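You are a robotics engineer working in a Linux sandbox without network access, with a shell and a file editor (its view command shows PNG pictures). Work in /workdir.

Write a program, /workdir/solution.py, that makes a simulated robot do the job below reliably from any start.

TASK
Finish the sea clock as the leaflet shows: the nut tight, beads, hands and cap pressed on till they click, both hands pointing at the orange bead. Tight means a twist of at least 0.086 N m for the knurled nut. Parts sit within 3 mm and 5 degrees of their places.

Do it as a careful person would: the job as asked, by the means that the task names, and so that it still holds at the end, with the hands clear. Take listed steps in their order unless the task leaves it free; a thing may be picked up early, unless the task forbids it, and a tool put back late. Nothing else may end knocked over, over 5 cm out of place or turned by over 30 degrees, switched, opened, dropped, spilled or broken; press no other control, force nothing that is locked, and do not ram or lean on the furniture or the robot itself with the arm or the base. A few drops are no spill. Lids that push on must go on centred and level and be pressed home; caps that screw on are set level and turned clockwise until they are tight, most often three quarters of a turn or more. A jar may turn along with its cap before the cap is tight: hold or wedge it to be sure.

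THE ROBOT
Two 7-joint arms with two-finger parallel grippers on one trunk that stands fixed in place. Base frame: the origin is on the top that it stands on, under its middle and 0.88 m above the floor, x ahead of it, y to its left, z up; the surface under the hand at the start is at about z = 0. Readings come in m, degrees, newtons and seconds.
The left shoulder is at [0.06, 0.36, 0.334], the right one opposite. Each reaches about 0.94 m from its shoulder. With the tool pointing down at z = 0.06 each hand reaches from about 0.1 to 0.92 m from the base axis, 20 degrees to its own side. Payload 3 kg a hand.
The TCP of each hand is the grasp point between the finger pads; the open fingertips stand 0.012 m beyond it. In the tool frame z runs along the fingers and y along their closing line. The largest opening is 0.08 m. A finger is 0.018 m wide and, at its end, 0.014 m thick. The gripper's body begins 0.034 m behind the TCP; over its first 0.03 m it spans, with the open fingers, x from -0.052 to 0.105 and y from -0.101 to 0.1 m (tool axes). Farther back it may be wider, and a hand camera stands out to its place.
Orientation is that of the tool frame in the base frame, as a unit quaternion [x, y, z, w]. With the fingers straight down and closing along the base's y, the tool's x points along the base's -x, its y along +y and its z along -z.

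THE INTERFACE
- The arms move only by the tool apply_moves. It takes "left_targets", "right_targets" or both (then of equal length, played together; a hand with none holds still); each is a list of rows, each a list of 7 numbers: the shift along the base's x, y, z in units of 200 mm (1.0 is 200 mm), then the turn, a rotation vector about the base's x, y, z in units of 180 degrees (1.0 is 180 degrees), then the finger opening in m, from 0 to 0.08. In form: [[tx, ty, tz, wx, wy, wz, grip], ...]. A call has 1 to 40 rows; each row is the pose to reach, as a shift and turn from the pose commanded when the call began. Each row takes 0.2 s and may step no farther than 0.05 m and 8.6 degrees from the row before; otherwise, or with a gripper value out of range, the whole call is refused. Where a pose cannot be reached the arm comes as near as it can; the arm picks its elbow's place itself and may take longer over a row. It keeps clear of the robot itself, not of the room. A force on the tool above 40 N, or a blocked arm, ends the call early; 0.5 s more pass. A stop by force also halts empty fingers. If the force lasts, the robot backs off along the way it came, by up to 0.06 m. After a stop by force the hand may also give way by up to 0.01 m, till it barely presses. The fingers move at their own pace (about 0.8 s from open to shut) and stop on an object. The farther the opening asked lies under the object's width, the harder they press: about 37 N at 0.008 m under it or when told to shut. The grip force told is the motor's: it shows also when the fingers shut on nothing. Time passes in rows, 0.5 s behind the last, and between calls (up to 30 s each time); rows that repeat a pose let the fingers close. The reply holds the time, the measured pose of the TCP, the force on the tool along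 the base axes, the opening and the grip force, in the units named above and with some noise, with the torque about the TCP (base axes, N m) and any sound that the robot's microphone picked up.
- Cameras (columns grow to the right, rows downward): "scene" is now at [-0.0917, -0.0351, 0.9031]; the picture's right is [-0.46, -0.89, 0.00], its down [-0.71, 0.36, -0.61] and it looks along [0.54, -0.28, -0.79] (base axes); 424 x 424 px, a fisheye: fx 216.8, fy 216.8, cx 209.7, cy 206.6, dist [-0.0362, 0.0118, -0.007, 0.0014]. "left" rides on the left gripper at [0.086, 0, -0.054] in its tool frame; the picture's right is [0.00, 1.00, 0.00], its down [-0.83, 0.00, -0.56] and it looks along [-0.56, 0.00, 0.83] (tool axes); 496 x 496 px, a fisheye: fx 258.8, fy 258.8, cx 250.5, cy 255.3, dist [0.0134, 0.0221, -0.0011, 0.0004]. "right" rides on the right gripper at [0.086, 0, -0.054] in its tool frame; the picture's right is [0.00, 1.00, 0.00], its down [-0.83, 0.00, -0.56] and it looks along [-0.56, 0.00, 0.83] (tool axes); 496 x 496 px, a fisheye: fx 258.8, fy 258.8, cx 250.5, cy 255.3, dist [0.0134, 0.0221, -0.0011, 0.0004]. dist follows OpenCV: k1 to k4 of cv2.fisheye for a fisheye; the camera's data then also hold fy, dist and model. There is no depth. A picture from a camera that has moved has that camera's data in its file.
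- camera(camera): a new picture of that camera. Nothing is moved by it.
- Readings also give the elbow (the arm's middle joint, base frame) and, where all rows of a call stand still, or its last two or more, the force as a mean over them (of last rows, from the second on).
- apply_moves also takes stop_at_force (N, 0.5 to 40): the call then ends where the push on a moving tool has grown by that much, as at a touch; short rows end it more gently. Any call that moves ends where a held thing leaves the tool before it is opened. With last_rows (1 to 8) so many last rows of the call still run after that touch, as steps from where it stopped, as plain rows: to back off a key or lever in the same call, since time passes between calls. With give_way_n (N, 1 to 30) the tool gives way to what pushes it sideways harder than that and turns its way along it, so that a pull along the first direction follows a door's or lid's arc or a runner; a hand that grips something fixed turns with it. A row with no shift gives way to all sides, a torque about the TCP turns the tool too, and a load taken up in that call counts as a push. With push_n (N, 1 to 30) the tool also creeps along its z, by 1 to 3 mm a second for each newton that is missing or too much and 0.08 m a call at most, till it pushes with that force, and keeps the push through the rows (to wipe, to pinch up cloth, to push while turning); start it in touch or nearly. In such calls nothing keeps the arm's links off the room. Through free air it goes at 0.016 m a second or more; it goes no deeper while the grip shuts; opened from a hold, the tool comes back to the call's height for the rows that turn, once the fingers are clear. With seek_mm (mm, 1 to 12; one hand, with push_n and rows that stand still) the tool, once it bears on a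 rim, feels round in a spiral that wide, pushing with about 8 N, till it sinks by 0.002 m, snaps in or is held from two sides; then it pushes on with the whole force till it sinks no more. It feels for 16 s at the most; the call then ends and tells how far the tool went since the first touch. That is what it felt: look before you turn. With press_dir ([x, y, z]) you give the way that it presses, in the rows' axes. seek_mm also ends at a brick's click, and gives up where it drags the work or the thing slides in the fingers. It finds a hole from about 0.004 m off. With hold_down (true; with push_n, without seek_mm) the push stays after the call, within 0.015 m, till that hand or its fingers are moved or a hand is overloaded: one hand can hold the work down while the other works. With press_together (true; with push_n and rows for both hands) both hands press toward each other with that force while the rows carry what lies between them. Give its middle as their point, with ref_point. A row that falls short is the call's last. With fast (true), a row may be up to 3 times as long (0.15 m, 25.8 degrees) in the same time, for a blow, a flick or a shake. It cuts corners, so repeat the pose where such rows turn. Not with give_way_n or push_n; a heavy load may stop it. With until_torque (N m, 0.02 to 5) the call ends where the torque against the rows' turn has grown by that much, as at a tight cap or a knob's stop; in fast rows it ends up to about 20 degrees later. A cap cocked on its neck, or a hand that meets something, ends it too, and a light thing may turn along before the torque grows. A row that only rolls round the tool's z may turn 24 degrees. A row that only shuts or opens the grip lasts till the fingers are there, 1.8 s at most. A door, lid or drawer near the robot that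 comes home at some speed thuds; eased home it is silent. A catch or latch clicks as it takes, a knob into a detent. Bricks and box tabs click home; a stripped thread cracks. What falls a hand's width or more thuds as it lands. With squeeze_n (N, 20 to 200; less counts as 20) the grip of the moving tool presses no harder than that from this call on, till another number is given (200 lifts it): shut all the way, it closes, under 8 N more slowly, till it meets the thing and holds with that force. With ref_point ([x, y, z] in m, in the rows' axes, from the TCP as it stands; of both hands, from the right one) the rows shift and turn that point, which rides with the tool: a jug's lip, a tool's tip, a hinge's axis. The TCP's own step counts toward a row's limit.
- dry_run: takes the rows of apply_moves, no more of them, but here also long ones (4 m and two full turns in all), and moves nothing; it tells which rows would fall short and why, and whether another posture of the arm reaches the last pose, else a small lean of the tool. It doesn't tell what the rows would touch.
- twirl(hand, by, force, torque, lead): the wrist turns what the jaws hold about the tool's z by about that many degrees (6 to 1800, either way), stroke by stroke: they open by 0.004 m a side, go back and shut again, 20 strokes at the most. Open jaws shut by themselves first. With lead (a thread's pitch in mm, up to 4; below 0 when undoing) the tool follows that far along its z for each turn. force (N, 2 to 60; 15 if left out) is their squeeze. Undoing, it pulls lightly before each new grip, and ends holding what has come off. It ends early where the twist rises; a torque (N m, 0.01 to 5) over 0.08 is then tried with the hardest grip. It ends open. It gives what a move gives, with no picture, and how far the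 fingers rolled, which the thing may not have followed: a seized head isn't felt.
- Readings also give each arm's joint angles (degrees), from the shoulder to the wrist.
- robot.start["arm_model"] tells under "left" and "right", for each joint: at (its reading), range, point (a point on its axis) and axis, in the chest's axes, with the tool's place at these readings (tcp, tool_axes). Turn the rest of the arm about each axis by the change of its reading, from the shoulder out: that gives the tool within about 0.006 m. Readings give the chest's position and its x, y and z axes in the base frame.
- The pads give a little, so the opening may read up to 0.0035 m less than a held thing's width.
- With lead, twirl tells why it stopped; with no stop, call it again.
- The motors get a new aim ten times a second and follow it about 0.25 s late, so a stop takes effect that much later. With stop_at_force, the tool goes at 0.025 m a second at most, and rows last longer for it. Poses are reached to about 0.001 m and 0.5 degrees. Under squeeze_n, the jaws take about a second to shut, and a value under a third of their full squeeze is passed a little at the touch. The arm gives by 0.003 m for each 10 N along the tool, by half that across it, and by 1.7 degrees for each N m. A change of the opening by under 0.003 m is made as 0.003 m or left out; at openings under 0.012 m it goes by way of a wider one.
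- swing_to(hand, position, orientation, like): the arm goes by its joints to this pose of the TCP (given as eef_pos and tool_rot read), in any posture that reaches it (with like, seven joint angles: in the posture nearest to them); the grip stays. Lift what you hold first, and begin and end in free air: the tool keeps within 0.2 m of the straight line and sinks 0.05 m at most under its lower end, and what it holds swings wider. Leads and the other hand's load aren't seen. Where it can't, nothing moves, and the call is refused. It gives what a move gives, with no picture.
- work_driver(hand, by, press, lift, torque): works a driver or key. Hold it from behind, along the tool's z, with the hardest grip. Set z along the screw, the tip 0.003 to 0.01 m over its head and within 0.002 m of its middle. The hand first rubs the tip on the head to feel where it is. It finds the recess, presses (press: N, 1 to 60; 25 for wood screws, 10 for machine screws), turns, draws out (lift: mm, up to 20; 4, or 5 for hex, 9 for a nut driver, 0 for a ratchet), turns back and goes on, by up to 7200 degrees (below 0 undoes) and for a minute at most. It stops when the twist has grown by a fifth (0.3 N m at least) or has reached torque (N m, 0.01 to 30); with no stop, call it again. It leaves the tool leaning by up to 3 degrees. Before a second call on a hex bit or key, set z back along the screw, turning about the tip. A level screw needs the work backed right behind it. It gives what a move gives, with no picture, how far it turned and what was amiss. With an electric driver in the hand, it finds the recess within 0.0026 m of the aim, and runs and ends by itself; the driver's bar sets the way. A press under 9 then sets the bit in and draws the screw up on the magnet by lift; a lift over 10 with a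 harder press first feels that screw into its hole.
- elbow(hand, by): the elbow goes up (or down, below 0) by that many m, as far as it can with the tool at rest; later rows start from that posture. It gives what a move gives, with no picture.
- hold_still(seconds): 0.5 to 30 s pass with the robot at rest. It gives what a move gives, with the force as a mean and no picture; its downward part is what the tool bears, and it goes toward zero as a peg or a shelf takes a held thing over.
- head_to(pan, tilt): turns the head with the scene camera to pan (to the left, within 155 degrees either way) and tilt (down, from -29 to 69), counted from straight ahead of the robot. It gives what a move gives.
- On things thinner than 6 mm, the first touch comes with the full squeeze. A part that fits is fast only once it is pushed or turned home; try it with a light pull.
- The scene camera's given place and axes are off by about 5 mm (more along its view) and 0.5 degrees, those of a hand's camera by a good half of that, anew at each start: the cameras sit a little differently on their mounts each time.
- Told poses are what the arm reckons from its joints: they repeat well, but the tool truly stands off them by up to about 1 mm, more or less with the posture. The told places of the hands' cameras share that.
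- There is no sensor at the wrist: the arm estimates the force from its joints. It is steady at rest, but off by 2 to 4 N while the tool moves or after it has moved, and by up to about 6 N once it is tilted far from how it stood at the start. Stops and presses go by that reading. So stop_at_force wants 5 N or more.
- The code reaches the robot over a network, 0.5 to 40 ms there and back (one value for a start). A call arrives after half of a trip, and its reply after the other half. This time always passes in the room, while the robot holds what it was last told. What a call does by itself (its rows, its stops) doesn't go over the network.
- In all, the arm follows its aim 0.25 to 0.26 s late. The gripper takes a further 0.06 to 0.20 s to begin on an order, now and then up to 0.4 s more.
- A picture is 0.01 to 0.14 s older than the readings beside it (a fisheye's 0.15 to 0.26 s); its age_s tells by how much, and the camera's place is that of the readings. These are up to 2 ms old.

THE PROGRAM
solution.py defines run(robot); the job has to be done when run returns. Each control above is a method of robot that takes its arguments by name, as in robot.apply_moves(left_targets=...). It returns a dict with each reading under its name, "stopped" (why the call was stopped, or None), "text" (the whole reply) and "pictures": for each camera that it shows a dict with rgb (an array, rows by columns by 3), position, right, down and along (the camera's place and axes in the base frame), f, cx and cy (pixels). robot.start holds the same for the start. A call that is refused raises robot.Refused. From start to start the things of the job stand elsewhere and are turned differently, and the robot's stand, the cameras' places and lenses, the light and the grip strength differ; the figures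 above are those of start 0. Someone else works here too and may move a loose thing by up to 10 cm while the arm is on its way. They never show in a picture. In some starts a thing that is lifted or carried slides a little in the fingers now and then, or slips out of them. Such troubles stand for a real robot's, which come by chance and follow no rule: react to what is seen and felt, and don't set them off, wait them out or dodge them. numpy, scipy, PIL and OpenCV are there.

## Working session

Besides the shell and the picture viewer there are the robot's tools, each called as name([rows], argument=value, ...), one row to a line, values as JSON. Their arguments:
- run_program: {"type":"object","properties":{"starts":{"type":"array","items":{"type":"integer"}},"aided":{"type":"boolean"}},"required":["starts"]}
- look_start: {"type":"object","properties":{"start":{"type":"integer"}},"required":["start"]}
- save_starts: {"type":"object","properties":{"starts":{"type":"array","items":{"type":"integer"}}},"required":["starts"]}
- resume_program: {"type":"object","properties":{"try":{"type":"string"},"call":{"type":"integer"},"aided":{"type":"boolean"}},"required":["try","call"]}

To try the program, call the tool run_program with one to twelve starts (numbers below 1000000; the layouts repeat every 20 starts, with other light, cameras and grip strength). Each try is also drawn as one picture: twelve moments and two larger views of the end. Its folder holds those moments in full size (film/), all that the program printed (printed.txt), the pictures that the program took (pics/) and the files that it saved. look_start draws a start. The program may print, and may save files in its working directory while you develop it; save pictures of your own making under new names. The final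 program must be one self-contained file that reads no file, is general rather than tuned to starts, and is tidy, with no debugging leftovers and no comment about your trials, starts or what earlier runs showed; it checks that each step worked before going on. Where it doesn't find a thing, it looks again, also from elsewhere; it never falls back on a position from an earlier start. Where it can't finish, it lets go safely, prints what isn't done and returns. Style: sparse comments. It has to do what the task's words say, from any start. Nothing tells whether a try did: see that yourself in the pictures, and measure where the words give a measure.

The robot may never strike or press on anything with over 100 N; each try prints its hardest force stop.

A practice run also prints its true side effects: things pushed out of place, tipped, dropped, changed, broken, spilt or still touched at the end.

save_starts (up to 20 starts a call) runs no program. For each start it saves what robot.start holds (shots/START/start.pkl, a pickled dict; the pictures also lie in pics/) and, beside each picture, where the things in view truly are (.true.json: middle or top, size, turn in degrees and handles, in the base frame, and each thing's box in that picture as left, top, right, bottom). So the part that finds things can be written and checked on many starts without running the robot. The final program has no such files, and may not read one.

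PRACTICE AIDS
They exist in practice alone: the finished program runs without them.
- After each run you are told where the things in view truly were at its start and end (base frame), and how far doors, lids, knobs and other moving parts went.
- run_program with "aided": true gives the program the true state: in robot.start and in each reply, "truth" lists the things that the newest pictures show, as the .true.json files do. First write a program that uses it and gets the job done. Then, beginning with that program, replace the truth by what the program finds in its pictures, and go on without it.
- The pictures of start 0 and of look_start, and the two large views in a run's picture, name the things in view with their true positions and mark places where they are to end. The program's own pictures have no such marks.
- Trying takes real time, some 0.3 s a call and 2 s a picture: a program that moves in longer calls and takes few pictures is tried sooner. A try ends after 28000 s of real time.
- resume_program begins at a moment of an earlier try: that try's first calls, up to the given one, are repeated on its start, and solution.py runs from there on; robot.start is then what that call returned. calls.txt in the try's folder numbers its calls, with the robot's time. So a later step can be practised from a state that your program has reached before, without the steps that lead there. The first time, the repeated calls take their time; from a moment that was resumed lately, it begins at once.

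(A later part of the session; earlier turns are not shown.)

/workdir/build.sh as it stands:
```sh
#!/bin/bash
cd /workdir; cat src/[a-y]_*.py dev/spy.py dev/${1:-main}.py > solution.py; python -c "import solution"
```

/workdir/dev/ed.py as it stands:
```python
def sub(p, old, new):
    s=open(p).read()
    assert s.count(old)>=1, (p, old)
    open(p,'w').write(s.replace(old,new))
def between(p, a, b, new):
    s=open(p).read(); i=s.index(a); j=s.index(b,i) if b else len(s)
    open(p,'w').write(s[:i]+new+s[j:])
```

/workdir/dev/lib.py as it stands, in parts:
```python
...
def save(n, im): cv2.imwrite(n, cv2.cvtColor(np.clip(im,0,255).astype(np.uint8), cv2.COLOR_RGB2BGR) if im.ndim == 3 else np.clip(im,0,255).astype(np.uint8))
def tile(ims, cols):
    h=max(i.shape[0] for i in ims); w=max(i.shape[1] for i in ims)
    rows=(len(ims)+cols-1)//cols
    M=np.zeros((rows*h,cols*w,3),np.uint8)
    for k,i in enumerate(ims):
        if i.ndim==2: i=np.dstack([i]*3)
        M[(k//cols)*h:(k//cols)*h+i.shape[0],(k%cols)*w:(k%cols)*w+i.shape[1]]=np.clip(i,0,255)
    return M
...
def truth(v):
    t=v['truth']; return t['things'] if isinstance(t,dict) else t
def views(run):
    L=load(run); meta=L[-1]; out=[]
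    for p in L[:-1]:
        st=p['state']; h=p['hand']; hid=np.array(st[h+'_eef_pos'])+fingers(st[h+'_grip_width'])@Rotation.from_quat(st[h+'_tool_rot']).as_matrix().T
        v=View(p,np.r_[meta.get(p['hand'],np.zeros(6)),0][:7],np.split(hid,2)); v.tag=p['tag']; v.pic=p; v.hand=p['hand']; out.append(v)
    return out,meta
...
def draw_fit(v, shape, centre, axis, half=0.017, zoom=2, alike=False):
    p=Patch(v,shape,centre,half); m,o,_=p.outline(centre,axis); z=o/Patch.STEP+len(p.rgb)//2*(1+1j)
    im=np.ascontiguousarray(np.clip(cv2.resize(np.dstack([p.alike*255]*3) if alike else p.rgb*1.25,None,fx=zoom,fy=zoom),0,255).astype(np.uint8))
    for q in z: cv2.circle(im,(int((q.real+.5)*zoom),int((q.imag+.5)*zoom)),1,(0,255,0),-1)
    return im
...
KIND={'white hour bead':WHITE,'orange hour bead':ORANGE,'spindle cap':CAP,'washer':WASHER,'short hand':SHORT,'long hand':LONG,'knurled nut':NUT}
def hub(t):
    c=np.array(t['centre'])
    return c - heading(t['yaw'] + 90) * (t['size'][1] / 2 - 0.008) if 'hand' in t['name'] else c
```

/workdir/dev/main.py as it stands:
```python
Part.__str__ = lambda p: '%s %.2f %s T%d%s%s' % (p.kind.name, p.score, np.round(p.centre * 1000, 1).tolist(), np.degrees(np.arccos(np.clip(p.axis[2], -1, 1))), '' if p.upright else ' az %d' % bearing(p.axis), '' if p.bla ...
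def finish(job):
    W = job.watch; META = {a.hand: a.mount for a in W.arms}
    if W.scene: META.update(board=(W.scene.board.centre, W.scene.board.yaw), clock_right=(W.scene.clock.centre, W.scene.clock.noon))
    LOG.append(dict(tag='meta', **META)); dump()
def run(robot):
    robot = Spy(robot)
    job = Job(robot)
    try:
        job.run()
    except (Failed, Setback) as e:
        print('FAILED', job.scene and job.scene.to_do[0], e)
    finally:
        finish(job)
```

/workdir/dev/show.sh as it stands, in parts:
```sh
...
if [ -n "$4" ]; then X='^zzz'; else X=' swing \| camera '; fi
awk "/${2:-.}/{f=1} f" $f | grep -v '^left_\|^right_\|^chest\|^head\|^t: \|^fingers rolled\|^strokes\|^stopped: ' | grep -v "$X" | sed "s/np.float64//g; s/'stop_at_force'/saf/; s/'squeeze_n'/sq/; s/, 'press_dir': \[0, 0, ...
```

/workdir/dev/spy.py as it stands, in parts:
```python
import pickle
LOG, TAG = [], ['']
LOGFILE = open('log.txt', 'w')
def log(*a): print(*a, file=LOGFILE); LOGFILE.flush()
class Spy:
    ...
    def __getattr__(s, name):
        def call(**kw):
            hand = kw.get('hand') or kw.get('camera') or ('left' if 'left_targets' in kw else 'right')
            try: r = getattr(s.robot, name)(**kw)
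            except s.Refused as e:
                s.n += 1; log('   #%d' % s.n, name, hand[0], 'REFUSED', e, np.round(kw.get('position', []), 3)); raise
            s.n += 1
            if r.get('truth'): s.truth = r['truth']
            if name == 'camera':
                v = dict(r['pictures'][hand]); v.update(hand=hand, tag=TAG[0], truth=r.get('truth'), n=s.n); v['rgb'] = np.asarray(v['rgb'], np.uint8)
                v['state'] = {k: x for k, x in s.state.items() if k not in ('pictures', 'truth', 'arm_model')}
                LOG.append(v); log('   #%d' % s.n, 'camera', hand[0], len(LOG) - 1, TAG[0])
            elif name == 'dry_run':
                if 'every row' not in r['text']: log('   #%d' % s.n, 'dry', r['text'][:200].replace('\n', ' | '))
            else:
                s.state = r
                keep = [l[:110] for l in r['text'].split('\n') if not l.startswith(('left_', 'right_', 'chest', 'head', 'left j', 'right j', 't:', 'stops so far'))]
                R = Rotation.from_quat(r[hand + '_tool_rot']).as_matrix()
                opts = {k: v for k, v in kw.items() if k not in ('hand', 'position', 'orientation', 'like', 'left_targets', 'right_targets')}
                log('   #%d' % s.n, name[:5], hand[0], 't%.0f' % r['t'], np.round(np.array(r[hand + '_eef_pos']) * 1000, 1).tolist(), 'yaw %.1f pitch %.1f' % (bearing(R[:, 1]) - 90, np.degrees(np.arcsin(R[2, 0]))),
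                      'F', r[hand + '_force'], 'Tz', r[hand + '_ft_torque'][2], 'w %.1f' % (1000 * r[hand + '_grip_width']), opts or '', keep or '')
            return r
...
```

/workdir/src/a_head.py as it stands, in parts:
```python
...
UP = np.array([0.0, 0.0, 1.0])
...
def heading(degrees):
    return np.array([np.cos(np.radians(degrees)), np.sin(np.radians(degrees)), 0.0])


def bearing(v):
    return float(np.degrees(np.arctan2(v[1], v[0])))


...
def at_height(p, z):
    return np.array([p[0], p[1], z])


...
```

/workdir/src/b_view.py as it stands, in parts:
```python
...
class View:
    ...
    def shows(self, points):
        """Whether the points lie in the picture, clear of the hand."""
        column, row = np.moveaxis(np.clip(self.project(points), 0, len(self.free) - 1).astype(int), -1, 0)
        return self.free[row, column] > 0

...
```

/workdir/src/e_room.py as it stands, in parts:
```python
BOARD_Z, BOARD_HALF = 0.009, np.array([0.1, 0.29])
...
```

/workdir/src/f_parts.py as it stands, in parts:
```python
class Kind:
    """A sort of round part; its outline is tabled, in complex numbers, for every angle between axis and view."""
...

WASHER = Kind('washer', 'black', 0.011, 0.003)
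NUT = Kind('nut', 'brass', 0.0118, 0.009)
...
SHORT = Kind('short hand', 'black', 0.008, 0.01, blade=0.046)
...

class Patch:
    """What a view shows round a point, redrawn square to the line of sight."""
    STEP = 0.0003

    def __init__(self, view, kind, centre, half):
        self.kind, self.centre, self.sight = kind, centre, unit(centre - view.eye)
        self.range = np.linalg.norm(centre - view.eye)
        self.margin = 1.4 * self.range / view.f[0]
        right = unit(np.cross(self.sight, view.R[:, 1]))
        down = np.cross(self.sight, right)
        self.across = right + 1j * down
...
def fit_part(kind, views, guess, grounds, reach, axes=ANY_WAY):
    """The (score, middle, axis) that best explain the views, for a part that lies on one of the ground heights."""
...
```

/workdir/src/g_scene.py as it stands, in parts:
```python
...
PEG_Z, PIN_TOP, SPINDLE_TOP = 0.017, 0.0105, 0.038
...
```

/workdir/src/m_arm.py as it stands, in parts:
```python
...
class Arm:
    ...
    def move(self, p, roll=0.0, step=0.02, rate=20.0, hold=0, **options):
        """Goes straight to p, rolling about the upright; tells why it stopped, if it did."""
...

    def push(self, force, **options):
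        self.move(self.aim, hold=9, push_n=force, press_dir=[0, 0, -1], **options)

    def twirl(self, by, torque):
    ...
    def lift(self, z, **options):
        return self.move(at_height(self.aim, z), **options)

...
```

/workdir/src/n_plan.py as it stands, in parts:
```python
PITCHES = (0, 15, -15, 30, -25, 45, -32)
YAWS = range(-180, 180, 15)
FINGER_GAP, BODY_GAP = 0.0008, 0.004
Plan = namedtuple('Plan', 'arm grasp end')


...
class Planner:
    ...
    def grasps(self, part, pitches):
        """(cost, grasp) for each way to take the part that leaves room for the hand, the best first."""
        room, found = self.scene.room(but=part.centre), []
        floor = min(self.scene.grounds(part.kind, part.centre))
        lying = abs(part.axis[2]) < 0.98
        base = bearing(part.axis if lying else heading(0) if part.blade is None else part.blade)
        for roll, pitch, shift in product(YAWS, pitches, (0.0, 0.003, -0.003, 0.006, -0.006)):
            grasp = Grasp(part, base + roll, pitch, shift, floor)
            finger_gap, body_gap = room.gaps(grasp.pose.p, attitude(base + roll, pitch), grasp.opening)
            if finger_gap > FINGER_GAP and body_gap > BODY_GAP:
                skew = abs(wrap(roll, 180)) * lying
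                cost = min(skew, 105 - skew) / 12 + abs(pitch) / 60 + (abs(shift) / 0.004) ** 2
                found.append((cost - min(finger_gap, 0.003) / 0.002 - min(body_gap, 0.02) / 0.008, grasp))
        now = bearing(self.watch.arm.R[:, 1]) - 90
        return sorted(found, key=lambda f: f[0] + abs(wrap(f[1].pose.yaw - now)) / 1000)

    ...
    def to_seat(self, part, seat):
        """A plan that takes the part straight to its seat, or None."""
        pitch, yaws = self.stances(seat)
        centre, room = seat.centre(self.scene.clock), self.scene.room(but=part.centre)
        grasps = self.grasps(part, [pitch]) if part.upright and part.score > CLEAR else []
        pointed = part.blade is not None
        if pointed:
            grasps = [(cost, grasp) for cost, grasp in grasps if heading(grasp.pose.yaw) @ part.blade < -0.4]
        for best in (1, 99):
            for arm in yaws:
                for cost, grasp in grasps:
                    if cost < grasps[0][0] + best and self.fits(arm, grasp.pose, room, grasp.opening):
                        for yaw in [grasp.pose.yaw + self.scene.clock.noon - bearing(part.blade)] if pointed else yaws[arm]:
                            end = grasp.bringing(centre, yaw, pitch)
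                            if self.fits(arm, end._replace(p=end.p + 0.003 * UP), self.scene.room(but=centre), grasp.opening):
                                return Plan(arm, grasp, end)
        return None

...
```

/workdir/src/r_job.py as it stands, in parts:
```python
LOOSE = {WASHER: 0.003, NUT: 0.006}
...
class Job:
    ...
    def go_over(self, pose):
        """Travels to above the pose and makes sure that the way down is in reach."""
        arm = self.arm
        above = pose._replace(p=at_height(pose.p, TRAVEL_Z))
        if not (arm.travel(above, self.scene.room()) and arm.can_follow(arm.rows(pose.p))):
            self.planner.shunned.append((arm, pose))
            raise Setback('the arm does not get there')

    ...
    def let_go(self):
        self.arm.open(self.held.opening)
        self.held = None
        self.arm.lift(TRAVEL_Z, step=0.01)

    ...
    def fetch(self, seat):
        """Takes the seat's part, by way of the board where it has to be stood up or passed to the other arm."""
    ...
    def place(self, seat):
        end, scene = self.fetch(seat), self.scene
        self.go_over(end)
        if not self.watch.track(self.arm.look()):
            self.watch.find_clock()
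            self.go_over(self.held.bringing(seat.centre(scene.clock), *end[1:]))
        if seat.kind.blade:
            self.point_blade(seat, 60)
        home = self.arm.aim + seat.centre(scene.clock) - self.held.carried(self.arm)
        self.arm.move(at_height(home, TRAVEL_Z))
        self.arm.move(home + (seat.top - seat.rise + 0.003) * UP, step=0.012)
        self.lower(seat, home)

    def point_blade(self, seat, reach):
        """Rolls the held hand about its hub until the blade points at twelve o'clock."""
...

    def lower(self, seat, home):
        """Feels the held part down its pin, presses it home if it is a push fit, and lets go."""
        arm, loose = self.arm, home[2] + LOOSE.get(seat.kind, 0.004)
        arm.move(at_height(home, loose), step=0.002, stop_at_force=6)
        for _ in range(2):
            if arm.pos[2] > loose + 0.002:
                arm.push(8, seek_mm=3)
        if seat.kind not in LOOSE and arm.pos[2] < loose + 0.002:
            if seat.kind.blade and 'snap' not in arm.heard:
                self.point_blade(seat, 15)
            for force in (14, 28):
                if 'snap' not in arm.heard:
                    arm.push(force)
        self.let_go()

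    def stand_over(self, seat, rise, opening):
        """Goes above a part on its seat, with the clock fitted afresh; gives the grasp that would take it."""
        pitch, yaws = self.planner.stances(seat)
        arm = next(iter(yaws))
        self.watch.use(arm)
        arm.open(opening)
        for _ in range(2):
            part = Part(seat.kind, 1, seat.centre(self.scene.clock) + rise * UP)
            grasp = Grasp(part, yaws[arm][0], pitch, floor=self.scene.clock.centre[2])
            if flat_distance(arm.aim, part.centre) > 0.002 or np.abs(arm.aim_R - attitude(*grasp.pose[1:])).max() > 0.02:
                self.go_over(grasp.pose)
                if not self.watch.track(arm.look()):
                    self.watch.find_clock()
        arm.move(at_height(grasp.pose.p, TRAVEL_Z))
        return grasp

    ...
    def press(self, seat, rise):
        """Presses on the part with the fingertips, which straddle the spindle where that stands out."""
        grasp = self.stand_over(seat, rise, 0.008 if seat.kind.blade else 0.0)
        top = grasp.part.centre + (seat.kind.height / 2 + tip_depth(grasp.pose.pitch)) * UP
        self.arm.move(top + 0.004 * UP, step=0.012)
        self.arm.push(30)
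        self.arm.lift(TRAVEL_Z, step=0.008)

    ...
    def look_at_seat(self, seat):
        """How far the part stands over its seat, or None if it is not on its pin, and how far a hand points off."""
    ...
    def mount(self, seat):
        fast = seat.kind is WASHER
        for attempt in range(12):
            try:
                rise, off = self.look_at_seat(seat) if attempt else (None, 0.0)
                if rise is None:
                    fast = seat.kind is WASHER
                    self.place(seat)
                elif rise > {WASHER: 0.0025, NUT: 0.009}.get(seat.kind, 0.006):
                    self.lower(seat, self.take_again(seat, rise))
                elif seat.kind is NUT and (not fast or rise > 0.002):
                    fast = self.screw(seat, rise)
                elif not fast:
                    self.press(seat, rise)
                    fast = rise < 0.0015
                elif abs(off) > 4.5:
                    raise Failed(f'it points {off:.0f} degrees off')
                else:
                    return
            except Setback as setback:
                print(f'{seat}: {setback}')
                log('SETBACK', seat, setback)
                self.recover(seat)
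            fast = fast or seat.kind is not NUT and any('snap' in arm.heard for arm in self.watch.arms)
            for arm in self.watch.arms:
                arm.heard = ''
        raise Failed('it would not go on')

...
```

View /tmp/o.png

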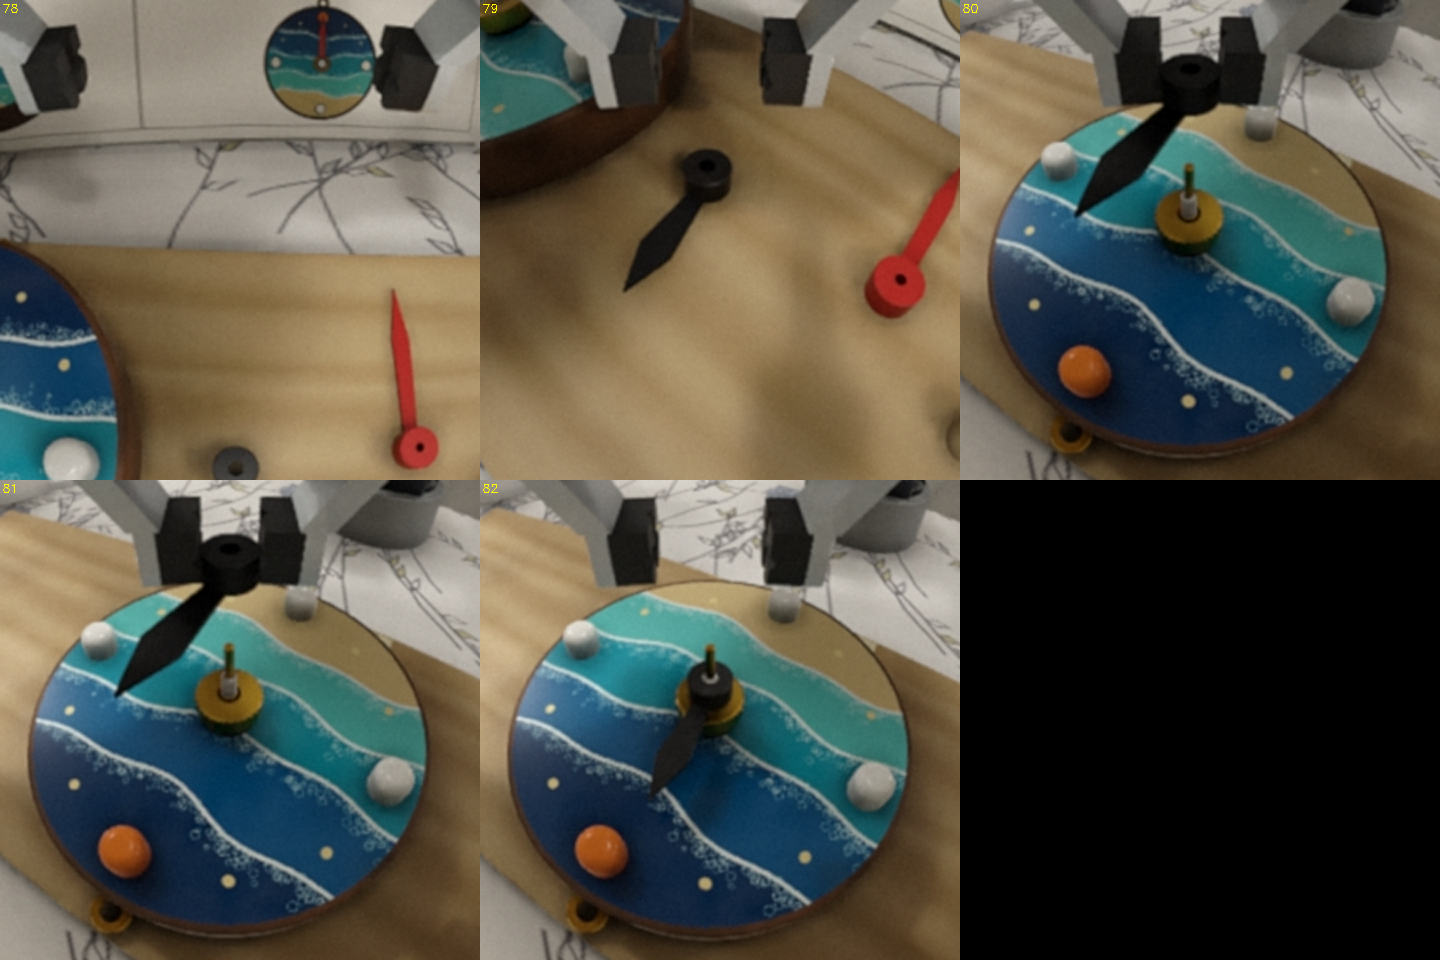

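```bash
cd /workdir && cat > /tmp/d1.py <<'E'
import sys; sys.path.insert(0,'/workdir/dev')
from lib import *
V,meta=views('032')
ims=[];ims2=[]
for k,c in ((78,[.2467,-.1223,.014]),(79,[.2467,-.1223,.014]),(82,[.2479,-.0057,.0523])):
    s,cc,a=fit_part(SHORT,[V[k]],np.array(c),[c[2]-.005],0.004,UP[None]); print(s,cc)
    ims+=[draw_fit(V[k],SHORT,cc,UP,0.02,2.5)]; ims2+=[draw_fit(V[k],SHORT,cc,UP,0.02,2.5,True)]
for k,v in enumerate(V):
    if v.pic['n'] in range(150,158) or v.pic['n']==179: 
        c=[.2425,.236,.0135] if v.pic['n']<170 else [.2482,-.0048,.0428]
        s,cc,a=fit_part(NUT,[v],np.array(c),[c[2]-.0045],0.004,UP[None]); print(k,s,cc)
        ims+=[draw_fit(v,NUT,cc,UP,0.02,2.5)]; ims2+=[draw_fit(v,NUT,cc,UP,0.02,2.5,True)]
save('/tmp/o.png',tile(ims+ims2,len(ims)))
E
python /tmp/d1.py
```

```text
0.703700468836881 [ 0.2467 -0.1223  0.014 ]
0.38328096644770954 [ 0.2453 -0.1225  0.014 ]
0.3273634234472291 [ 0.246  -0.0069  0.0523]
49 0.6664414303766383 [0.2435 0.2359 0.0135]
50 0.5632772223912622 [0.2416 0.2359 0.0135]
```

View /tmp/o.png

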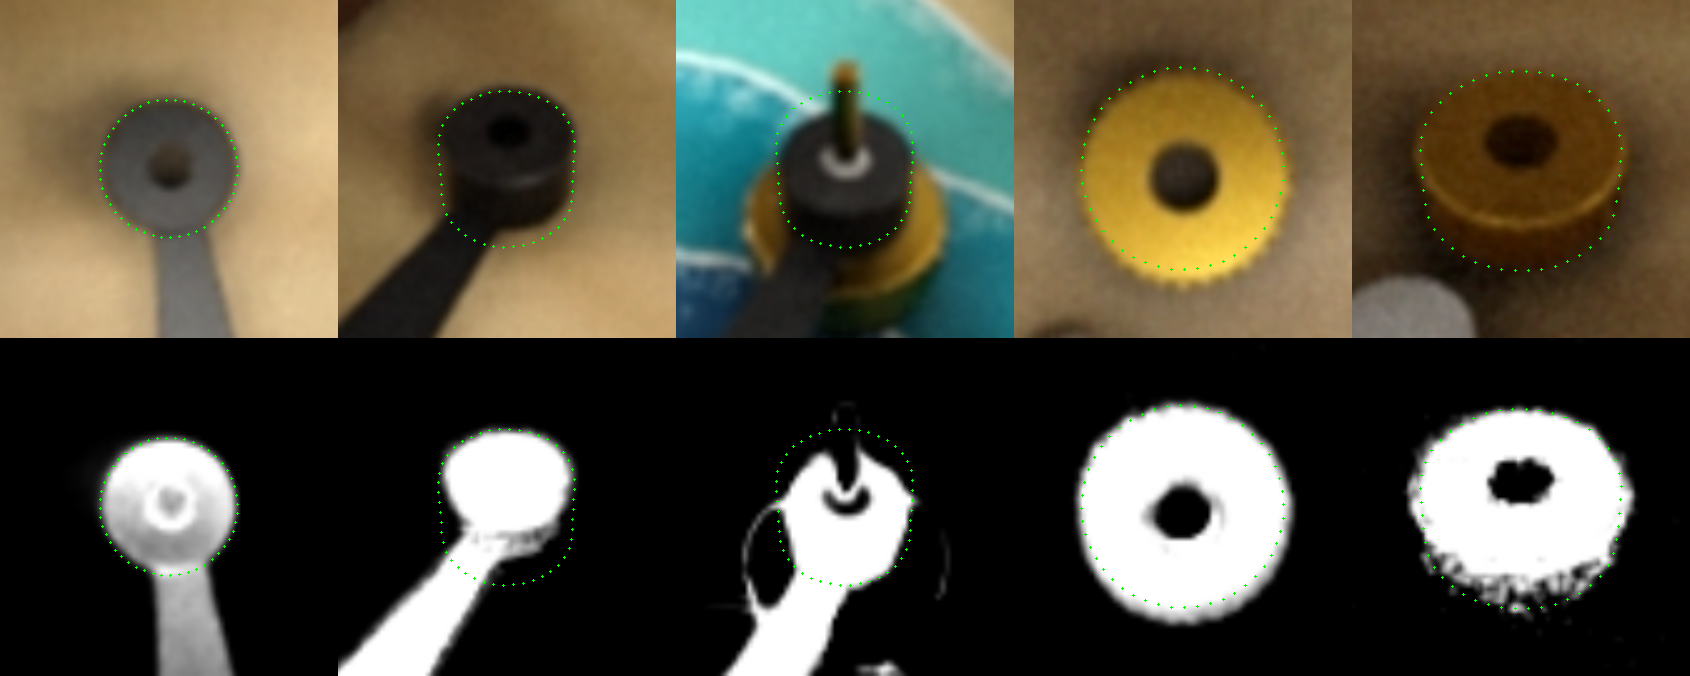

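```bash
cd /workdir && cat > /tmp/d1.py <<'E'
import sys; sys.path.insert(0,'/workdir/dev')
from lib import *
import collections
cases=collections.defaultdict(list)
for run in ('029','030','032','026_start16','027_start4','027_start6','027_start8','027_start15','027_start18'):
    V,meta=views(run)
    for v in V:
        if not v.pic.get('truth'): continue
        for t in truth(v.pic):
            if t['name'] in KIND and 'centre' in t:
                c=hub(t); k=KIND[t['name']]
                ground=PEG_Z if k is WASHER else BOARD_Z
                if abs(c[2]-ground-k.height/2)<0.001 and abs(t['size'][2]-k.height)<0.0011 and np.linalg.norm(c-v.eye)<0.175 and v.shows(c): cases[k].append((v,c,ground))
for k,cs in cases.items():
    cs=cs[::max(1,len(cs)//14)]
    print(k.name,len(cs),k.radius,k.height)
    for dh in (-0.002,-0.001,0,0.001):
        row=[]
        for dr in (-0.0006,-0.0003,0,0.0003,0.0006):
            kk=Kind(k.name,k.colour,k.radius+dr,k.height+dh,k.radius-k.r[-1],k.blade)
            R=[fit_part(kk,[v],c,[g],0.002,UP[None]) for v,c,g in cs]
            away=np.mean([(r[1]-c)[:2]@((c-v.eye)[:2]/np.linalg.norm(c-v.eye)) for r,(v,c,g) in zip(R,cs)])
            row.append('%.2f(%+.1f)'%(np.mean([r[0] for r in R]),away*1000))
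        print('  ',dh,row)
E
python /tmp/d1.py
```

```text
short hand 15 0.008 0.01
   -0.002 ['0.67(+0.3)', '0.64(+0.2)', '0.60(+0.0)', '0.53(-0.0)', '0.46(-0.2)']
   -0.001 ['0.63(+0.1)', '0.62(+0.0)', '0.58(-0.2)', '0.52(-0.2)', '0.44(-0.4)']
   0 ['0.61(-0.1)', '0.60(-0.2)', '0.57(-0.4)', '0.50(-0.4)', '0.42(-0.6)']
   0.001 ['0.60(-0.4)', '0.59(-0.4)', '0.55(-0.5)', '0.47(-0.6)', '0.39(-0.7)']
nut 22 0.0118 0.009
   -0.002 ['0.51(+0.1)', '0.58(+0.1)', '0.68(+0.2)', '0.78(+0.1)', '0.84(+0.1)']
   -0.001 ['0.55(+0.1)', '0.63(+0.0)', '0.73(+0.0)', '0.81(+0.0)', '0.82(+0.0)']
   0 ['0.59(-0.1)', '0.68(-0.1)', '0.76(-0.1)', '0.81(-0.1)', '0.78(-0.1)']
   0.001 ['0.63(-0.2)', '0.71(-0.2)', '0.76(-0.2)', '0.77(-0.2)', '0.70(-0.2)']
white bead 17 0.0076 0.0124
   -0.002 ['0.63(+0.3)', '0.73(+0.5)', '0.82(+0.5)', '0.83(+0.4)', '0.77(+0.5)']
   -0.001 ['0.67(+0.3)', '0.79(+0.3)', '0.84(+0.3)', '0.81(+0.3)', '0.70(+0.2)']
   0 ['0.72(+0.1)', '0.81(+0.1)', '0.82(+0.1)', '0.75(+0.1)', '0.62(+0.0)']
   0.001 ['0.74(-0.1)', '0.79(-0.1)', '0.76(-0.1)', '0.67(-0.1)', '0.57(-0.2)']
washer 16 0.011 0.003
   -0.002 ['0.52(+0.4)', '0.61(+0.4)', '0.69(+0.3)', '0.80(+0.2)', '0.82(+0.2)']
   -0.001 ['0.57(+0.2)', '0.66(+0.2)', '0.76(+0.1)', '0.82(+0.1)', '0.78(+0.1)']
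   0 ['0.62(+0.1)', '0.71(-0.1)', '0.79(-0.1)', '0.80(-0.1)', '0.72(-0.1)']
   0.001 ['0.67(-0.2)', '0.74(-0.2)', '0.78(-0.2)', '0.74(-0.3)', '0.66(-0.5)']
long hand 11 0.008 0.01
   -0.002 ['0.81(+0.3)', '0.87(+0.3)', '0.83(+0.3)', '0.70(+0.3)', '0.54(+0.2)']
   -0.001 ['0.84(+0.2)', '0.85(+0.2)', '0.77(+0.2)', '0.60(+0.2)', '0.50(+0.0)']
   0 ['0.84(+0.1)', '0.81(+0.1)', '0.68(+0.1)', '0.55(+0.1)', '0.47(-0.0)']
   0.001 ['0.82(+0.0)', '0.74(+0.1)', '0.60(+0.0)', '0.51(-0.1)', '0.45(-0.1)']
orange bead 9 0.0075 0.0124
   -0.002 ['0.45(+0.8)', '0.48(+0.5)', '0.55(+0.3)', '0.67(+0.4)', '0.77(+0.4)']
   -0.001 ['0.46(+0.4)', '0.50(+0.2)', '0.61(+0.3)', '0.73(+0.2)', '0.79(+0.2)']
   0 ['0.49(+0.2)', '0.55(+0.1)', '0.67(+0.1)', '0.77(+0.1)', '0.79(+0.1)']
   0.001 ['0.52(-0.0)', '0.61(-0.0)', '0.70(-0.1)', '0.78(-0.1)', '0.77(-0.1)']
cap 2 0.0063 0.012
   -0.002 ['0.66(+1.2)', '0.62(+1.0)', '0.54(+0.8)', '0.46(+0.6)', '0.39(+0.5)']
   -0.001 ['0.64(+0.9)', '0.59(+0.7)', '0.52(+0.6)', '0.44(+0.4)', '0.38(+0.2)']
   0 ['0.59(+0.6)', '0.56(+0.5)', '0.50(+0.3)', '0.42(+0.1)', '0.36(-0.0)']
   0.001 ['0.57(+0.4)', '0.53(+0.2)', '0.48(+0.0)', '0.40(-0.1)', '0.34(-0.3)']
```

```bash
cd /workdir && python - <<'E'
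import sys; sys.path.insert(0,'dev')
from ed import *
between('src/f_parts.py',"WASHER = Kind(","\n\nclass Patch",'''WASHER = Kind('washer', 'black', 0.0112, 0.003)
NUT = Kind('nut', 'brass', 0.0121, 0.009)
ORANGE = Kind('orange bead', 'orange', 0.0079, 0.0124, shoulder=0.003)
WHITE = Kind('white bead', 'pale', 0.0075, 0.0124, shoulder=0.003)
SHORT = Kind('short hand', 'black', 0.0076, 0.009, blade=0.046)
LONG = Kind('long hand', 'red', 0.0076, 0.009, blade=0.07)
CAP = Kind('cap', 'pale', 0.006, 0.012, shoulder=0.0028)
BLADE_DROP = 0.0035
''')
sub('src/n_plan.py','''        for roll, pitch, shift in product(YAWS, pitches,''','''        for roll, pitch, shift in product(YAWS if part.blade is None else FLATS, pitches,''')
sub('src/n_plan.py','''YAWS = range(-180, 180, 15)
''','''YAWS = range(-180, 180, 15)
# A hand's hub is eight-sided: it keeps its direction in the fingers only when it is taken by its flats.
FLATS = (-157.5, -22.5, 22.5, 157.5)
''')
sub('src/n_plan.py',"base = bearing(part.axis if lying else heading(0) if part.blade is None else part.blade)","base = bearing(part.blade if part.blade is not None else part.axis if lying else heading(0))")
sub('src/n_plan.py',"@ part.blade < -0.4]","@ part.blade < 0]")
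sub('src/m_arm.py','''    def push(self, force, **options):
        self.move(self.aim, hold=9, push_n=force, press_dir=[0, 0, -1], **options)
''','''    def seek(self):
        self.move(self.aim, hold=2, push_n=8, seek_mm=3, press_dir=[0, 0, -1])

    def press(self):
        """Presses down step by step until it clicks or the force is enough for any push fit, then eases off."""
        for _ in range(16):
            if 'snap' in self.heard or self.force[2] > 29:
                break
            self.move(self.aim - 0.0012 * UP)
        self.lift(self.pos[2] + 0.0005 + max(self.force[2], 0) / 15000)
''')
between('src/r_job.py','    def lower(','    def stand_over(','''    def lower(self, seat, home):
        """Feels the held part down its pin, presses it home if it is a push fit, and lets go."""
        arm, loose = self.arm, home[2] + LOOSE.get(seat.kind, 0.004)
        arm.move(at_height(home, loose), step=0.002, stop_at_force=6)
        if seat.kind.blade and 'snap' not in arm.heard:
            self.point_blade(seat, 15)
        for _ in range(2):
            if arm.pos[2] > loose + 0.002:
                arm.seek()
        if seat.kind not in LOOSE and arm.pos[2] < loose + 0.002:
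            arm.press()
        self.let_go()

''')
sub('src/r_job.py','''        self.arm.move(top + 0.004 * UP, step=0.012)
        self.arm.push(30)
''','''        self.arm.move(top + 0.008 * UP, step=0.012)
        self.arm.move(top - 0.002 * UP, step=0.002, stop_at_force=6)
        self.arm.press()
''')
sub('src/r_job.py','''        end, scene = self.fetch(seat), self.scene
        self.go_over(end)
''','''        end, scene = self.fetch(seat), self.scene
        self.go_over(end)
        self.brought = True
''')
sub('src/r_job.py','''        fast = seat.kind is WASHER
        for attempt in range(12):
            try:
                rise, off = self.look_at_seat(seat) if attempt else (None, 0.0)
                if rise is None:
                    fast = seat.kind is WASHER
''','''        fast = self.brought = False
        for _ in range(12):
            try:
                rise, off = self.look_at_seat(seat) if self.brought else (None, 0.0)
                if rise is None:
                    fast, self.brought = seat.kind is WASHER, False
''')
sub('src/r_job.py',"(not fast or rise > 0.002)","(not fast or rise > 0.003)")
sub('dev/spy.py',"s.n, name[:5], hand[0], 't%.0f' % r['t'],","s.n, name[:5], hand[0], 't%.0f/%.0f' % (r['t'], time.time() - T0),")
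sub('dev/spy.py',"LOG, TAG = [], ['']","LOG, TAG, T0 = [], [''], time.time()")
sub('dev/main.py',"        finish(job)","        finish(job); log('END', time.process_time(), time.time() - T0)")
E
./build.sh
```

```text
(no output)
```

run_program(starts=[13,5,9], aided=true)

```text
start 13: the program ran to its end; ended at 349 s after 109 calls; force stops 0; side effects: none; picture: runs/033_start13/film.png
truly, at the start (base frame, m): clock face middle [0.289, -0.01, 0.041], turned -90.0 degrees; washer middle [0.353, 0.125, 0.019], turned -90.0 degrees; knurled nut middle [0.297, 0.125, 0.014], turned -90.0 degrees; short hand middle [0.293, -0.134, 0.014], turned -134.0 degrees; long hand middle [0.29, -0.25, 0.014], turned 102.0 degrees; spindle cap middle [0.201, -0.279, 0.015], turned -37.0 degrees; orange hour bead middle [0.342, 0.276, 0.015], turned -77.0 degrees; white hour bead middle [0.373, 0.208, 0.015], turned 89.0 degrees; white hour bead middle [0.273, 0.249, 0.015], turned 11.0 degrees; white hour bead middle [0.241, 0.165, 0.015], turned 35.0 degrees; resin stirrer head middle [0.396, 0.45, 0.299], slid to 0.0 (shut 0.0, open 0.11); resin stirrer plug middle [0.673, 0.35, 0.24], turned -90.0 degrees; paint shaker rubber cup middle [0.453, 0.23, 0.082], slid to -0.0 (shut 0.0, open 0.004); resin stirrer paddle middle [0.348, 0.45, 0.184], turned to 0.0 degrees (shut 0.0, open 360.0); paint shaker plug middle [0.673, 0.15, 0.24], turned -90.0 degrees; paint shaker middle [0.453, 0.23, 0.035], turned -90.0 degrees
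truly, at the end (base frame, m): clock face middle [0.288, -0.013, 0.041], turned -90.0 degrees; washer middle [0.288, -0.013, 0.036], turned -91.0 degrees; knurled nut middle [0.288, -0.013, 0.042], turned -136.0 degrees; short hand middle [0.293, -0.134, 0.014], turned -134.0 degrees; long hand middle [0.29, -0.25, 0.014], turned 102.0 degrees; spindle cap middle [0.201, -0.279, 0.015], turned -37.0 degrees; orange hour bead middle [0.342, 0.276, 0.015], turned -77.0 degrees; white hour bead middle [0.373, 0.208, 0.015], turned 89.0 degrees; white hour bead middle [0.273, 0.249, 0.015], turned 11.0 degrees; white hour bead middle [0.241, 0.165, 0.015], turned 35.0 degrees; paint shaker rubber cup middle [0.453, 0.23, 0.082], slid to -0.0 (shut 0.0, open 0.004); paint shaker middle [0.453, 0.23, 0.035], turned -90.0 degrees; resin stirrer power switch middle [0.399, 0.398, 0.035], turned to -0.0 degrees (shut 0.0, open 40.0); resin stirrer paddle middle [0.348, 0.45, 0.184], turned to 0.0 degrees (shut 0.0, open 360.0); resin stirrer middle [0.383, 0.45, 0.185], turned -90.0 degrees; solvent pad middle [0.218, 0.46, 0.012], turned -90.0 degrees
truly, parts that move: resin stirrer head slides from 0 (shut) to 110 (open) mm: 0 at the start, 0 to 0 on the way, 0 at the end; paint shaker rubber cup slides from 0 (shut) to 4 (open) mm: -0 at the start, -0 to -0 on the way, -0 at the end; resin stirrer paddle turns from 0 (shut) to 360 (open) degrees: 0 at the start, 0 to 0 on the way, 0 at the end; resin stirrer power switch turns from 0 (shut) to 40 (open) degrees: -0 at the start, -0 to -0 on the way, -0 at the end; resin bench first stack first drawer slides from 0 (shut) to 380 (open) mm: 0 at the start, 0 to 0 on the way, 0 at the end; ultraviolet lamp tray slides from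 0 (shut) to 130 (open) mm: 0 at the start, 0 to 0 on the way, 0 at the end; ultraviolet lamp start button slides from 0 (shut) to 3 (open) mm: -0 at the start, -0 to -0 on the way, -0 at the end
FAILED orange bead at 12 o'clock no arm can take it where it lies

start 5: the program ran to its end; ended at 624 s after 365 calls; force stops 1, the hardest at 76 N; side effects: none; picture: runs/033_start5/film.png
truly, at the start (base frame, m): clock face middle [0.237, 0.002, 0.041], turned -97.0 degrees; washer middle [0.348, 0.131, 0.019], turned -90.0 degrees; knurled nut middle [0.307, 0.134, 0.014], turned 170.0 degrees; short hand middle [0.276, -0.128, 0.014], turned -90.0 degrees; long hand middle [0.32, -0.189, 0.014], turned -90.0 degrees; spindle cap middle [0.236, -0.292, 0.015], turned -19.0 degrees; orange hour bead middle [0.349, 0.251, 0.015], turned -90.0 degrees; white hour bead middle [0.334, 0.207, 0.015], turned 72.0 degrees; white hour bead middle [0.228, 0.24, 0.015], turned -166.0 degrees; white hour bead middle [0.196, 0.164, 0.015], turned 159.0 degrees; resin stirrer head middle [0.396, 0.45, 0.299], slid to 0.0 (shut 0.0, open 0.11); resin stirrer paddle middle [0.348, 0.45, 0.184], turned to 0.0 degrees (shut 0.0, open 360.0); paint shaker rubber cup middle [0.453, 0.23, 0.082], slid to -0.0 (shut 0.0, open 0.004); sea clock leaflet middle [0.522, -0.076, 0.133], turned -94.0 degrees; resin stirrer power switch middle [0.399, 0.398, 0.035], turned to -0.0 degrees (shut 0.0, open 40.0); paint shaker middle [0.453, 0.23, 0.035], turned -90.0 degrees
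truly, at the end (base frame, m): clock face middle [0.237, 0.004, 0.041], turned -97.0 degrees; knurled nut middle [0.237, 0.004, 0.042], turned 159.0 degrees; short hand middle [0.256, 0.001, 0.052], turned -98.0 degrees; long hand middle [0.268, 0.0, 0.062], turned -97.0 degrees; spindle cap middle [0.236, -0.291, 0.015], turned -19.0 degrees; orange hour bead middle [0.303, -0.004, 0.041], turned 82.0 degrees; white hour bead middle [0.229, -0.062, 0.041], turned -48.0 degrees; white hour bead middle [0.172, 0.012, 0.041], turned 74.0 degrees; white hour bead middle [0.245, 0.069, 0.042], turned 38.0 degrees; paint shaker rubber cup middle [0.453, 0.23, 0.082], slid to -0.0 (shut 0.0, open 0.004); paint shaker middle [0.453, 0.23, 0.035], turned -90.0 degrees; resin stirrer power switch middle [0.399, 0.398, 0.035], turned to -0.0 degrees (shut 0.0, open 40.0); resin stirrer middle [0.383, 0.45, 0.185], turned -90.0 degrees; solvent pad middle [0.218, 0.46, 0.012], turned -90.0 degrees; resin stirrer head middle [0.396, 0.45, 0.299], slid to 0.0 (shut 0.0, open 0.11); clock making board middle [0.279, -0.004, 0.011], turned -90.0 degrees
truly, parts that move: resin stirrer head slides from 0 (shut) to 110 (open) mm: 0 at the start, 0 to 0 on the way, 0 at the end; resin stirrer paddle turns from 0 (shut) to 360 (open) degrees: 0 at the start, 0 to 0 on the way, 0 at the end; paint shaker rubber cup slides from 0 (shut) to 4 (open) mm: -0 at the start, -0 to -0 on the way, -0 at the end; resin stirrer power switch turns from 0 (shut) to 40 (open) degrees: -0 at the start, -0 to -0 on the way, -0 at the end; resin bench first stack first drawer slides from 0 (shut) to 380 (open) mm: 0 at the start, 0 to 0 on the way, 0 at the end; ultraviolet lamp tray slides from 0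 (shut) to 130 (open) mm: 0 at the start, 0 to 0 on the way, 0 at the end; ultraviolet lamp start button slides from 0 (shut) to 3 (open) mm: -0 at the start, -0 to -0 on the way, -0 at the end
FAILED cap no arm can take it where it lies

start 9: the program ran to its end; ended at 673 s after 401 calls; force stops 0; side effects: none; picture: runs/033_start9/film.png
truly, at the start (base frame, m): clock face middle [0.271, -0.042, 0.041], turned -179.0 degrees; washer middle [0.353, 0.075, 0.019], turned -90.0 degrees; knurled nut middle [0.281, 0.076, 0.014], turned 22.0 degrees; short hand middle [0.263, -0.187, 0.014], turned -117.0 degrees; long hand middle [0.328, -0.245, 0.014], turned -90.0 degrees; spindle cap middle [0.21, -0.299, 0.015], turned 30.0 degrees; orange hour bead middle [0.325, 0.221, 0.015], turned 9.0 degrees; white hour bead middle [0.353, 0.137, 0.015], turned -90.0 degrees; white hour bead middle [0.209, 0.195, 0.015], turned -111.0 degrees; white hour bead middle [0.255, 0.115, 0.015], turned 18.0 degrees; resin stirrer head middle [0.396, 0.4, 0.299], slid to 0.0 (shut 0.0, open 0.11); sea clock leaflet middle [0.505, -0.12, 0.133], turned -90.0 degrees; resin stirrer paddle middle [0.348, 0.4, 0.184], turned to 0.0 degrees (shut 0.0, open 360.0); resin stirrer plug middle [0.673, 0.3, 0.24], turned -90.0 degrees; paint shaker plug middle [0.673, 0.1, 0.24], turned -90.0 degrees; paint shaker rubber cup middle [0.453, 0.18, 0.082], slid to -0.0 (shut 0.0, open 0.004)
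truly, at the end (base frame, m): clock face middle [0.272, -0.042, 0.041], turned -179.0 degrees; knurled nut middle [0.272, -0.042, 0.042], turned -45.0 degrees; short hand middle [0.273, -0.061, 0.052], turned -178.0 degrees; long hand middle [0.273, -0.073, 0.062], turned -178.0 degrees; spindle cap middle [0.272, -0.042, 0.073], turned -149.0 degrees; orange hour bead middle [0.273, -0.108, 0.041], turned -5.0 degrees; white hour bead middle [0.338, -0.041, 0.041], turned -44.0 degrees; white hour bead middle [0.271, 0.024, 0.041], turned -19.0 degrees; white hour bead middle [0.206, -0.043, 0.041], turned -87.0 degrees; ink bottle middle [0.569, -0.353, 0.578], turned -58.0 degrees; ink bottle middle [0.568, -0.4, 0.578], turned -110.0 degrees; ink bottle middle [0.567, -0.302, 0.578], turned -100.0 degrees; ink bottle middle [0.565, -0.447, 0.578], turned -108.0 degrees; ink bottle middle [0.567, -0.543, 0.578], turned -91.0 degrees; resin stirrer head middle [0.396, 0.4, 0.299], slid to 0.0 (shut 0.0, open 0.11); resin stirrer paddle middle [0.348, 0.4, 0.184], turned to 0.0 degrees (shut 0.0, open 360.0)
truly, parts that move: resin stirrer head slides from 0 (shut) to 110 (open) mm: 0 at the start, 0 to 0 on the way, 0 at the end; resin stirrer paddle turns from 0 (shut) to 360 (open) degrees: 0 at the start, 0 to 0 on the way, 0 at the end; paint shaker rubber cup slides from 0 (shut) to 4 (open) mm: -0 at the start, -0 to -0 on the way, -0 at the end; resin stirrer power switch turns from 0 (shut) to 40 (open) degrees: -0 at the start, -0 to -0 on the way, -0 at the end; resin bench first stack first drawer slides from 0 (shut) to 380 (open) mm: 0 at the start, 0 to 0 on the way, 0 at the end; ultraviolet lamp tray slides from 0 (shut) to 130 (open) mm: 0 at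 the start, 0 to 0 on the way, 0 at the end; ultraviolet lamp start button slides from 0 (shut) to 3 (open) mm: -0 at the start, -0 to -0 on the way, -0 at the end
white bead at 6 o'clock: it is no longer there
```

```bash
cd /workdir; tail -n1 runs/033*/log.txt; grep -n -B14 -A8 'passed its limit' runs/033_start5/log.txt | sed "s/np.float64//g" | cut -c1-250 | head -60
```

```text
==> runs/033_start13/log.txt <==
END 11.598264151 579.5295510292053

==> runs/033_start5/log.txt <==
END 21.664310673 1002.8728795051575

==> runs/033_start9/log.txt <==
END 25.030409197 1002.7108178138733
171-   #140 camera r 35 
172-TRACK [238.17   2.02  35.3 ] -6.73 [0.2 0.  0.  0.4 0.1 0.1 0.2]
173-   #141 apply r t366/606 [303.5, -5.7, 115.0] yaw -29.9 pitch -0.0 F [-0.9, 0.5, -1.2] Tz 0.05 w 13.9  
174-   #142 apply r t368/608 [303.9, -5.2, 64.6] yaw -29.9 pitch -0.1 F [0.2, -0.6, -1.0] Tz 0.23 w 13.9  
175-   #143 apply r t370/611 [303.6, -5.6, 55.4] yaw -29.9 pitch -0.0 F [-1.1, -0.2, -1.6] Tz 0.07 w 13.9 {'stop_at_force': 6} ['stopped in row 5 (right hand): the force on the tool changed by as much as was asked; the commanded pose now l']
176-   #144 apply r t370/612 [303.7, -5.7, 55.3] yaw -29.9 pitch -0.0 F [-1.4, -1.1, 0.9] Tz 0.07 w 13.9  
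177-   #145 apply r t371/614 [303.7, -5.7, 55.2] yaw -29.9 pitch -0.1 F [-2.0, -1.8, 3.6] Tz 0.07 w 13.9  
178-   #146 apply r t372/616 [303.9, -5.8, 55.1] yaw -29.9 pitch -0.1 F [-2.4, -2.7, 6.2] Tz 0.05 w 13.9  
179-   #147 apply r t372/617 [304.0, -5.8, 54.9] yaw -29.9 pitch -0.1 F [-3.0, -3.3, 8.7] Tz 0.07 w 13.9  
180-   #148 apply r t373/619 [304.0, -5.5, 54.4] yaw -29.9 pitch -0.1 F [-3.7, -4.1, 11.6] Tz 0.07 w 13.9  
181-   #149 apply r t374/621 [304.1, -5.3, 54.2] yaw -29.8 pitch -0.1 F [-4.1, -4.5, 13.9] Tz 0.06 w 13.9  
182-   #150 apply r t375/623 [304.2, -5.0, 53.8] yaw -29.9 pitch -0.0 F [-4.2, -5.0, 15.9] Tz 0.02 w 13.9  
183-   #151 apply r t375/625 [304.1, -5.1, 53.2] yaw -29.9 pitch -0.2 F [-2.5, -3.5, 16.2] Tz 0.1 w 13.9  
184-   #152 apply r t376/627 [304.1, -5.0, 53.1] yaw -29.9 pitch -0.2 F [-3.5, -4.6, 21.3] Tz 0.09 w 13.9  
185:   #153 apply r t377/630 [303.8, -5.6, 47.9] yaw -29.9 pitch -0.1 F [-0.7, 0.0, 0.2] Tz 0.12 w 13.9  ['stopped in row 1 (right hand): the force on the tool passed its limit at 76 N (the readings are from after the']
186-   #154 apply r t378/632 [303.9, -5.5, 47.4] yaw -29.8 pitch -0.1 F [-1.3, -0.4, 2.7] Tz 0.09 w 13.9  
187-   #155 apply r t379/634 [303.9, -5.5, 47.4] yaw -29.8 pitch -0.1 F [-1.6, -1.1, 4.4] Tz 0.13 w 13.9  
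188-   #156 apply r t379/637 [303.9, -5.5, 47.4] yaw -29.8 pitch 0.0 F [-2.8, -3.0, 10.2] Tz 0.12 w 13.9  
189-   #157 apply r t380/640 [303.9, -5.5, 47.4] yaw -29.8 pitch 0.0 F [-3.2, -3.9, 12.8] Tz 0.12 w 13.9  
190-   #158 apply r t381/642 [303.9, -5.5, 47.4] yaw -29.8 pitch 0.0 F [-3.9, -4.7, 15.6] Tz 0.1 w 13.9  
191-   #159 apply r t382/645 [304.0, -5.7, 47.1] yaw -29.8 pitch 0.0 F [-4.2, -5.4, 18.2] Tz 0.12 w 13.9  
192-   #160 apply r t382/648 [304.0, -5.9, 48.2] yaw -29.9 pitch -0.1 F [-0.8, 0.0, -1.8] Tz 0.07 w 13.9  
193-   #161 apply r t383/650 [303.9, -5.9, 48.1] yaw -29.9 pitch -0.1 F [-1.0, 0.1, -2.6] Tz 0.07 w 27.9  
```

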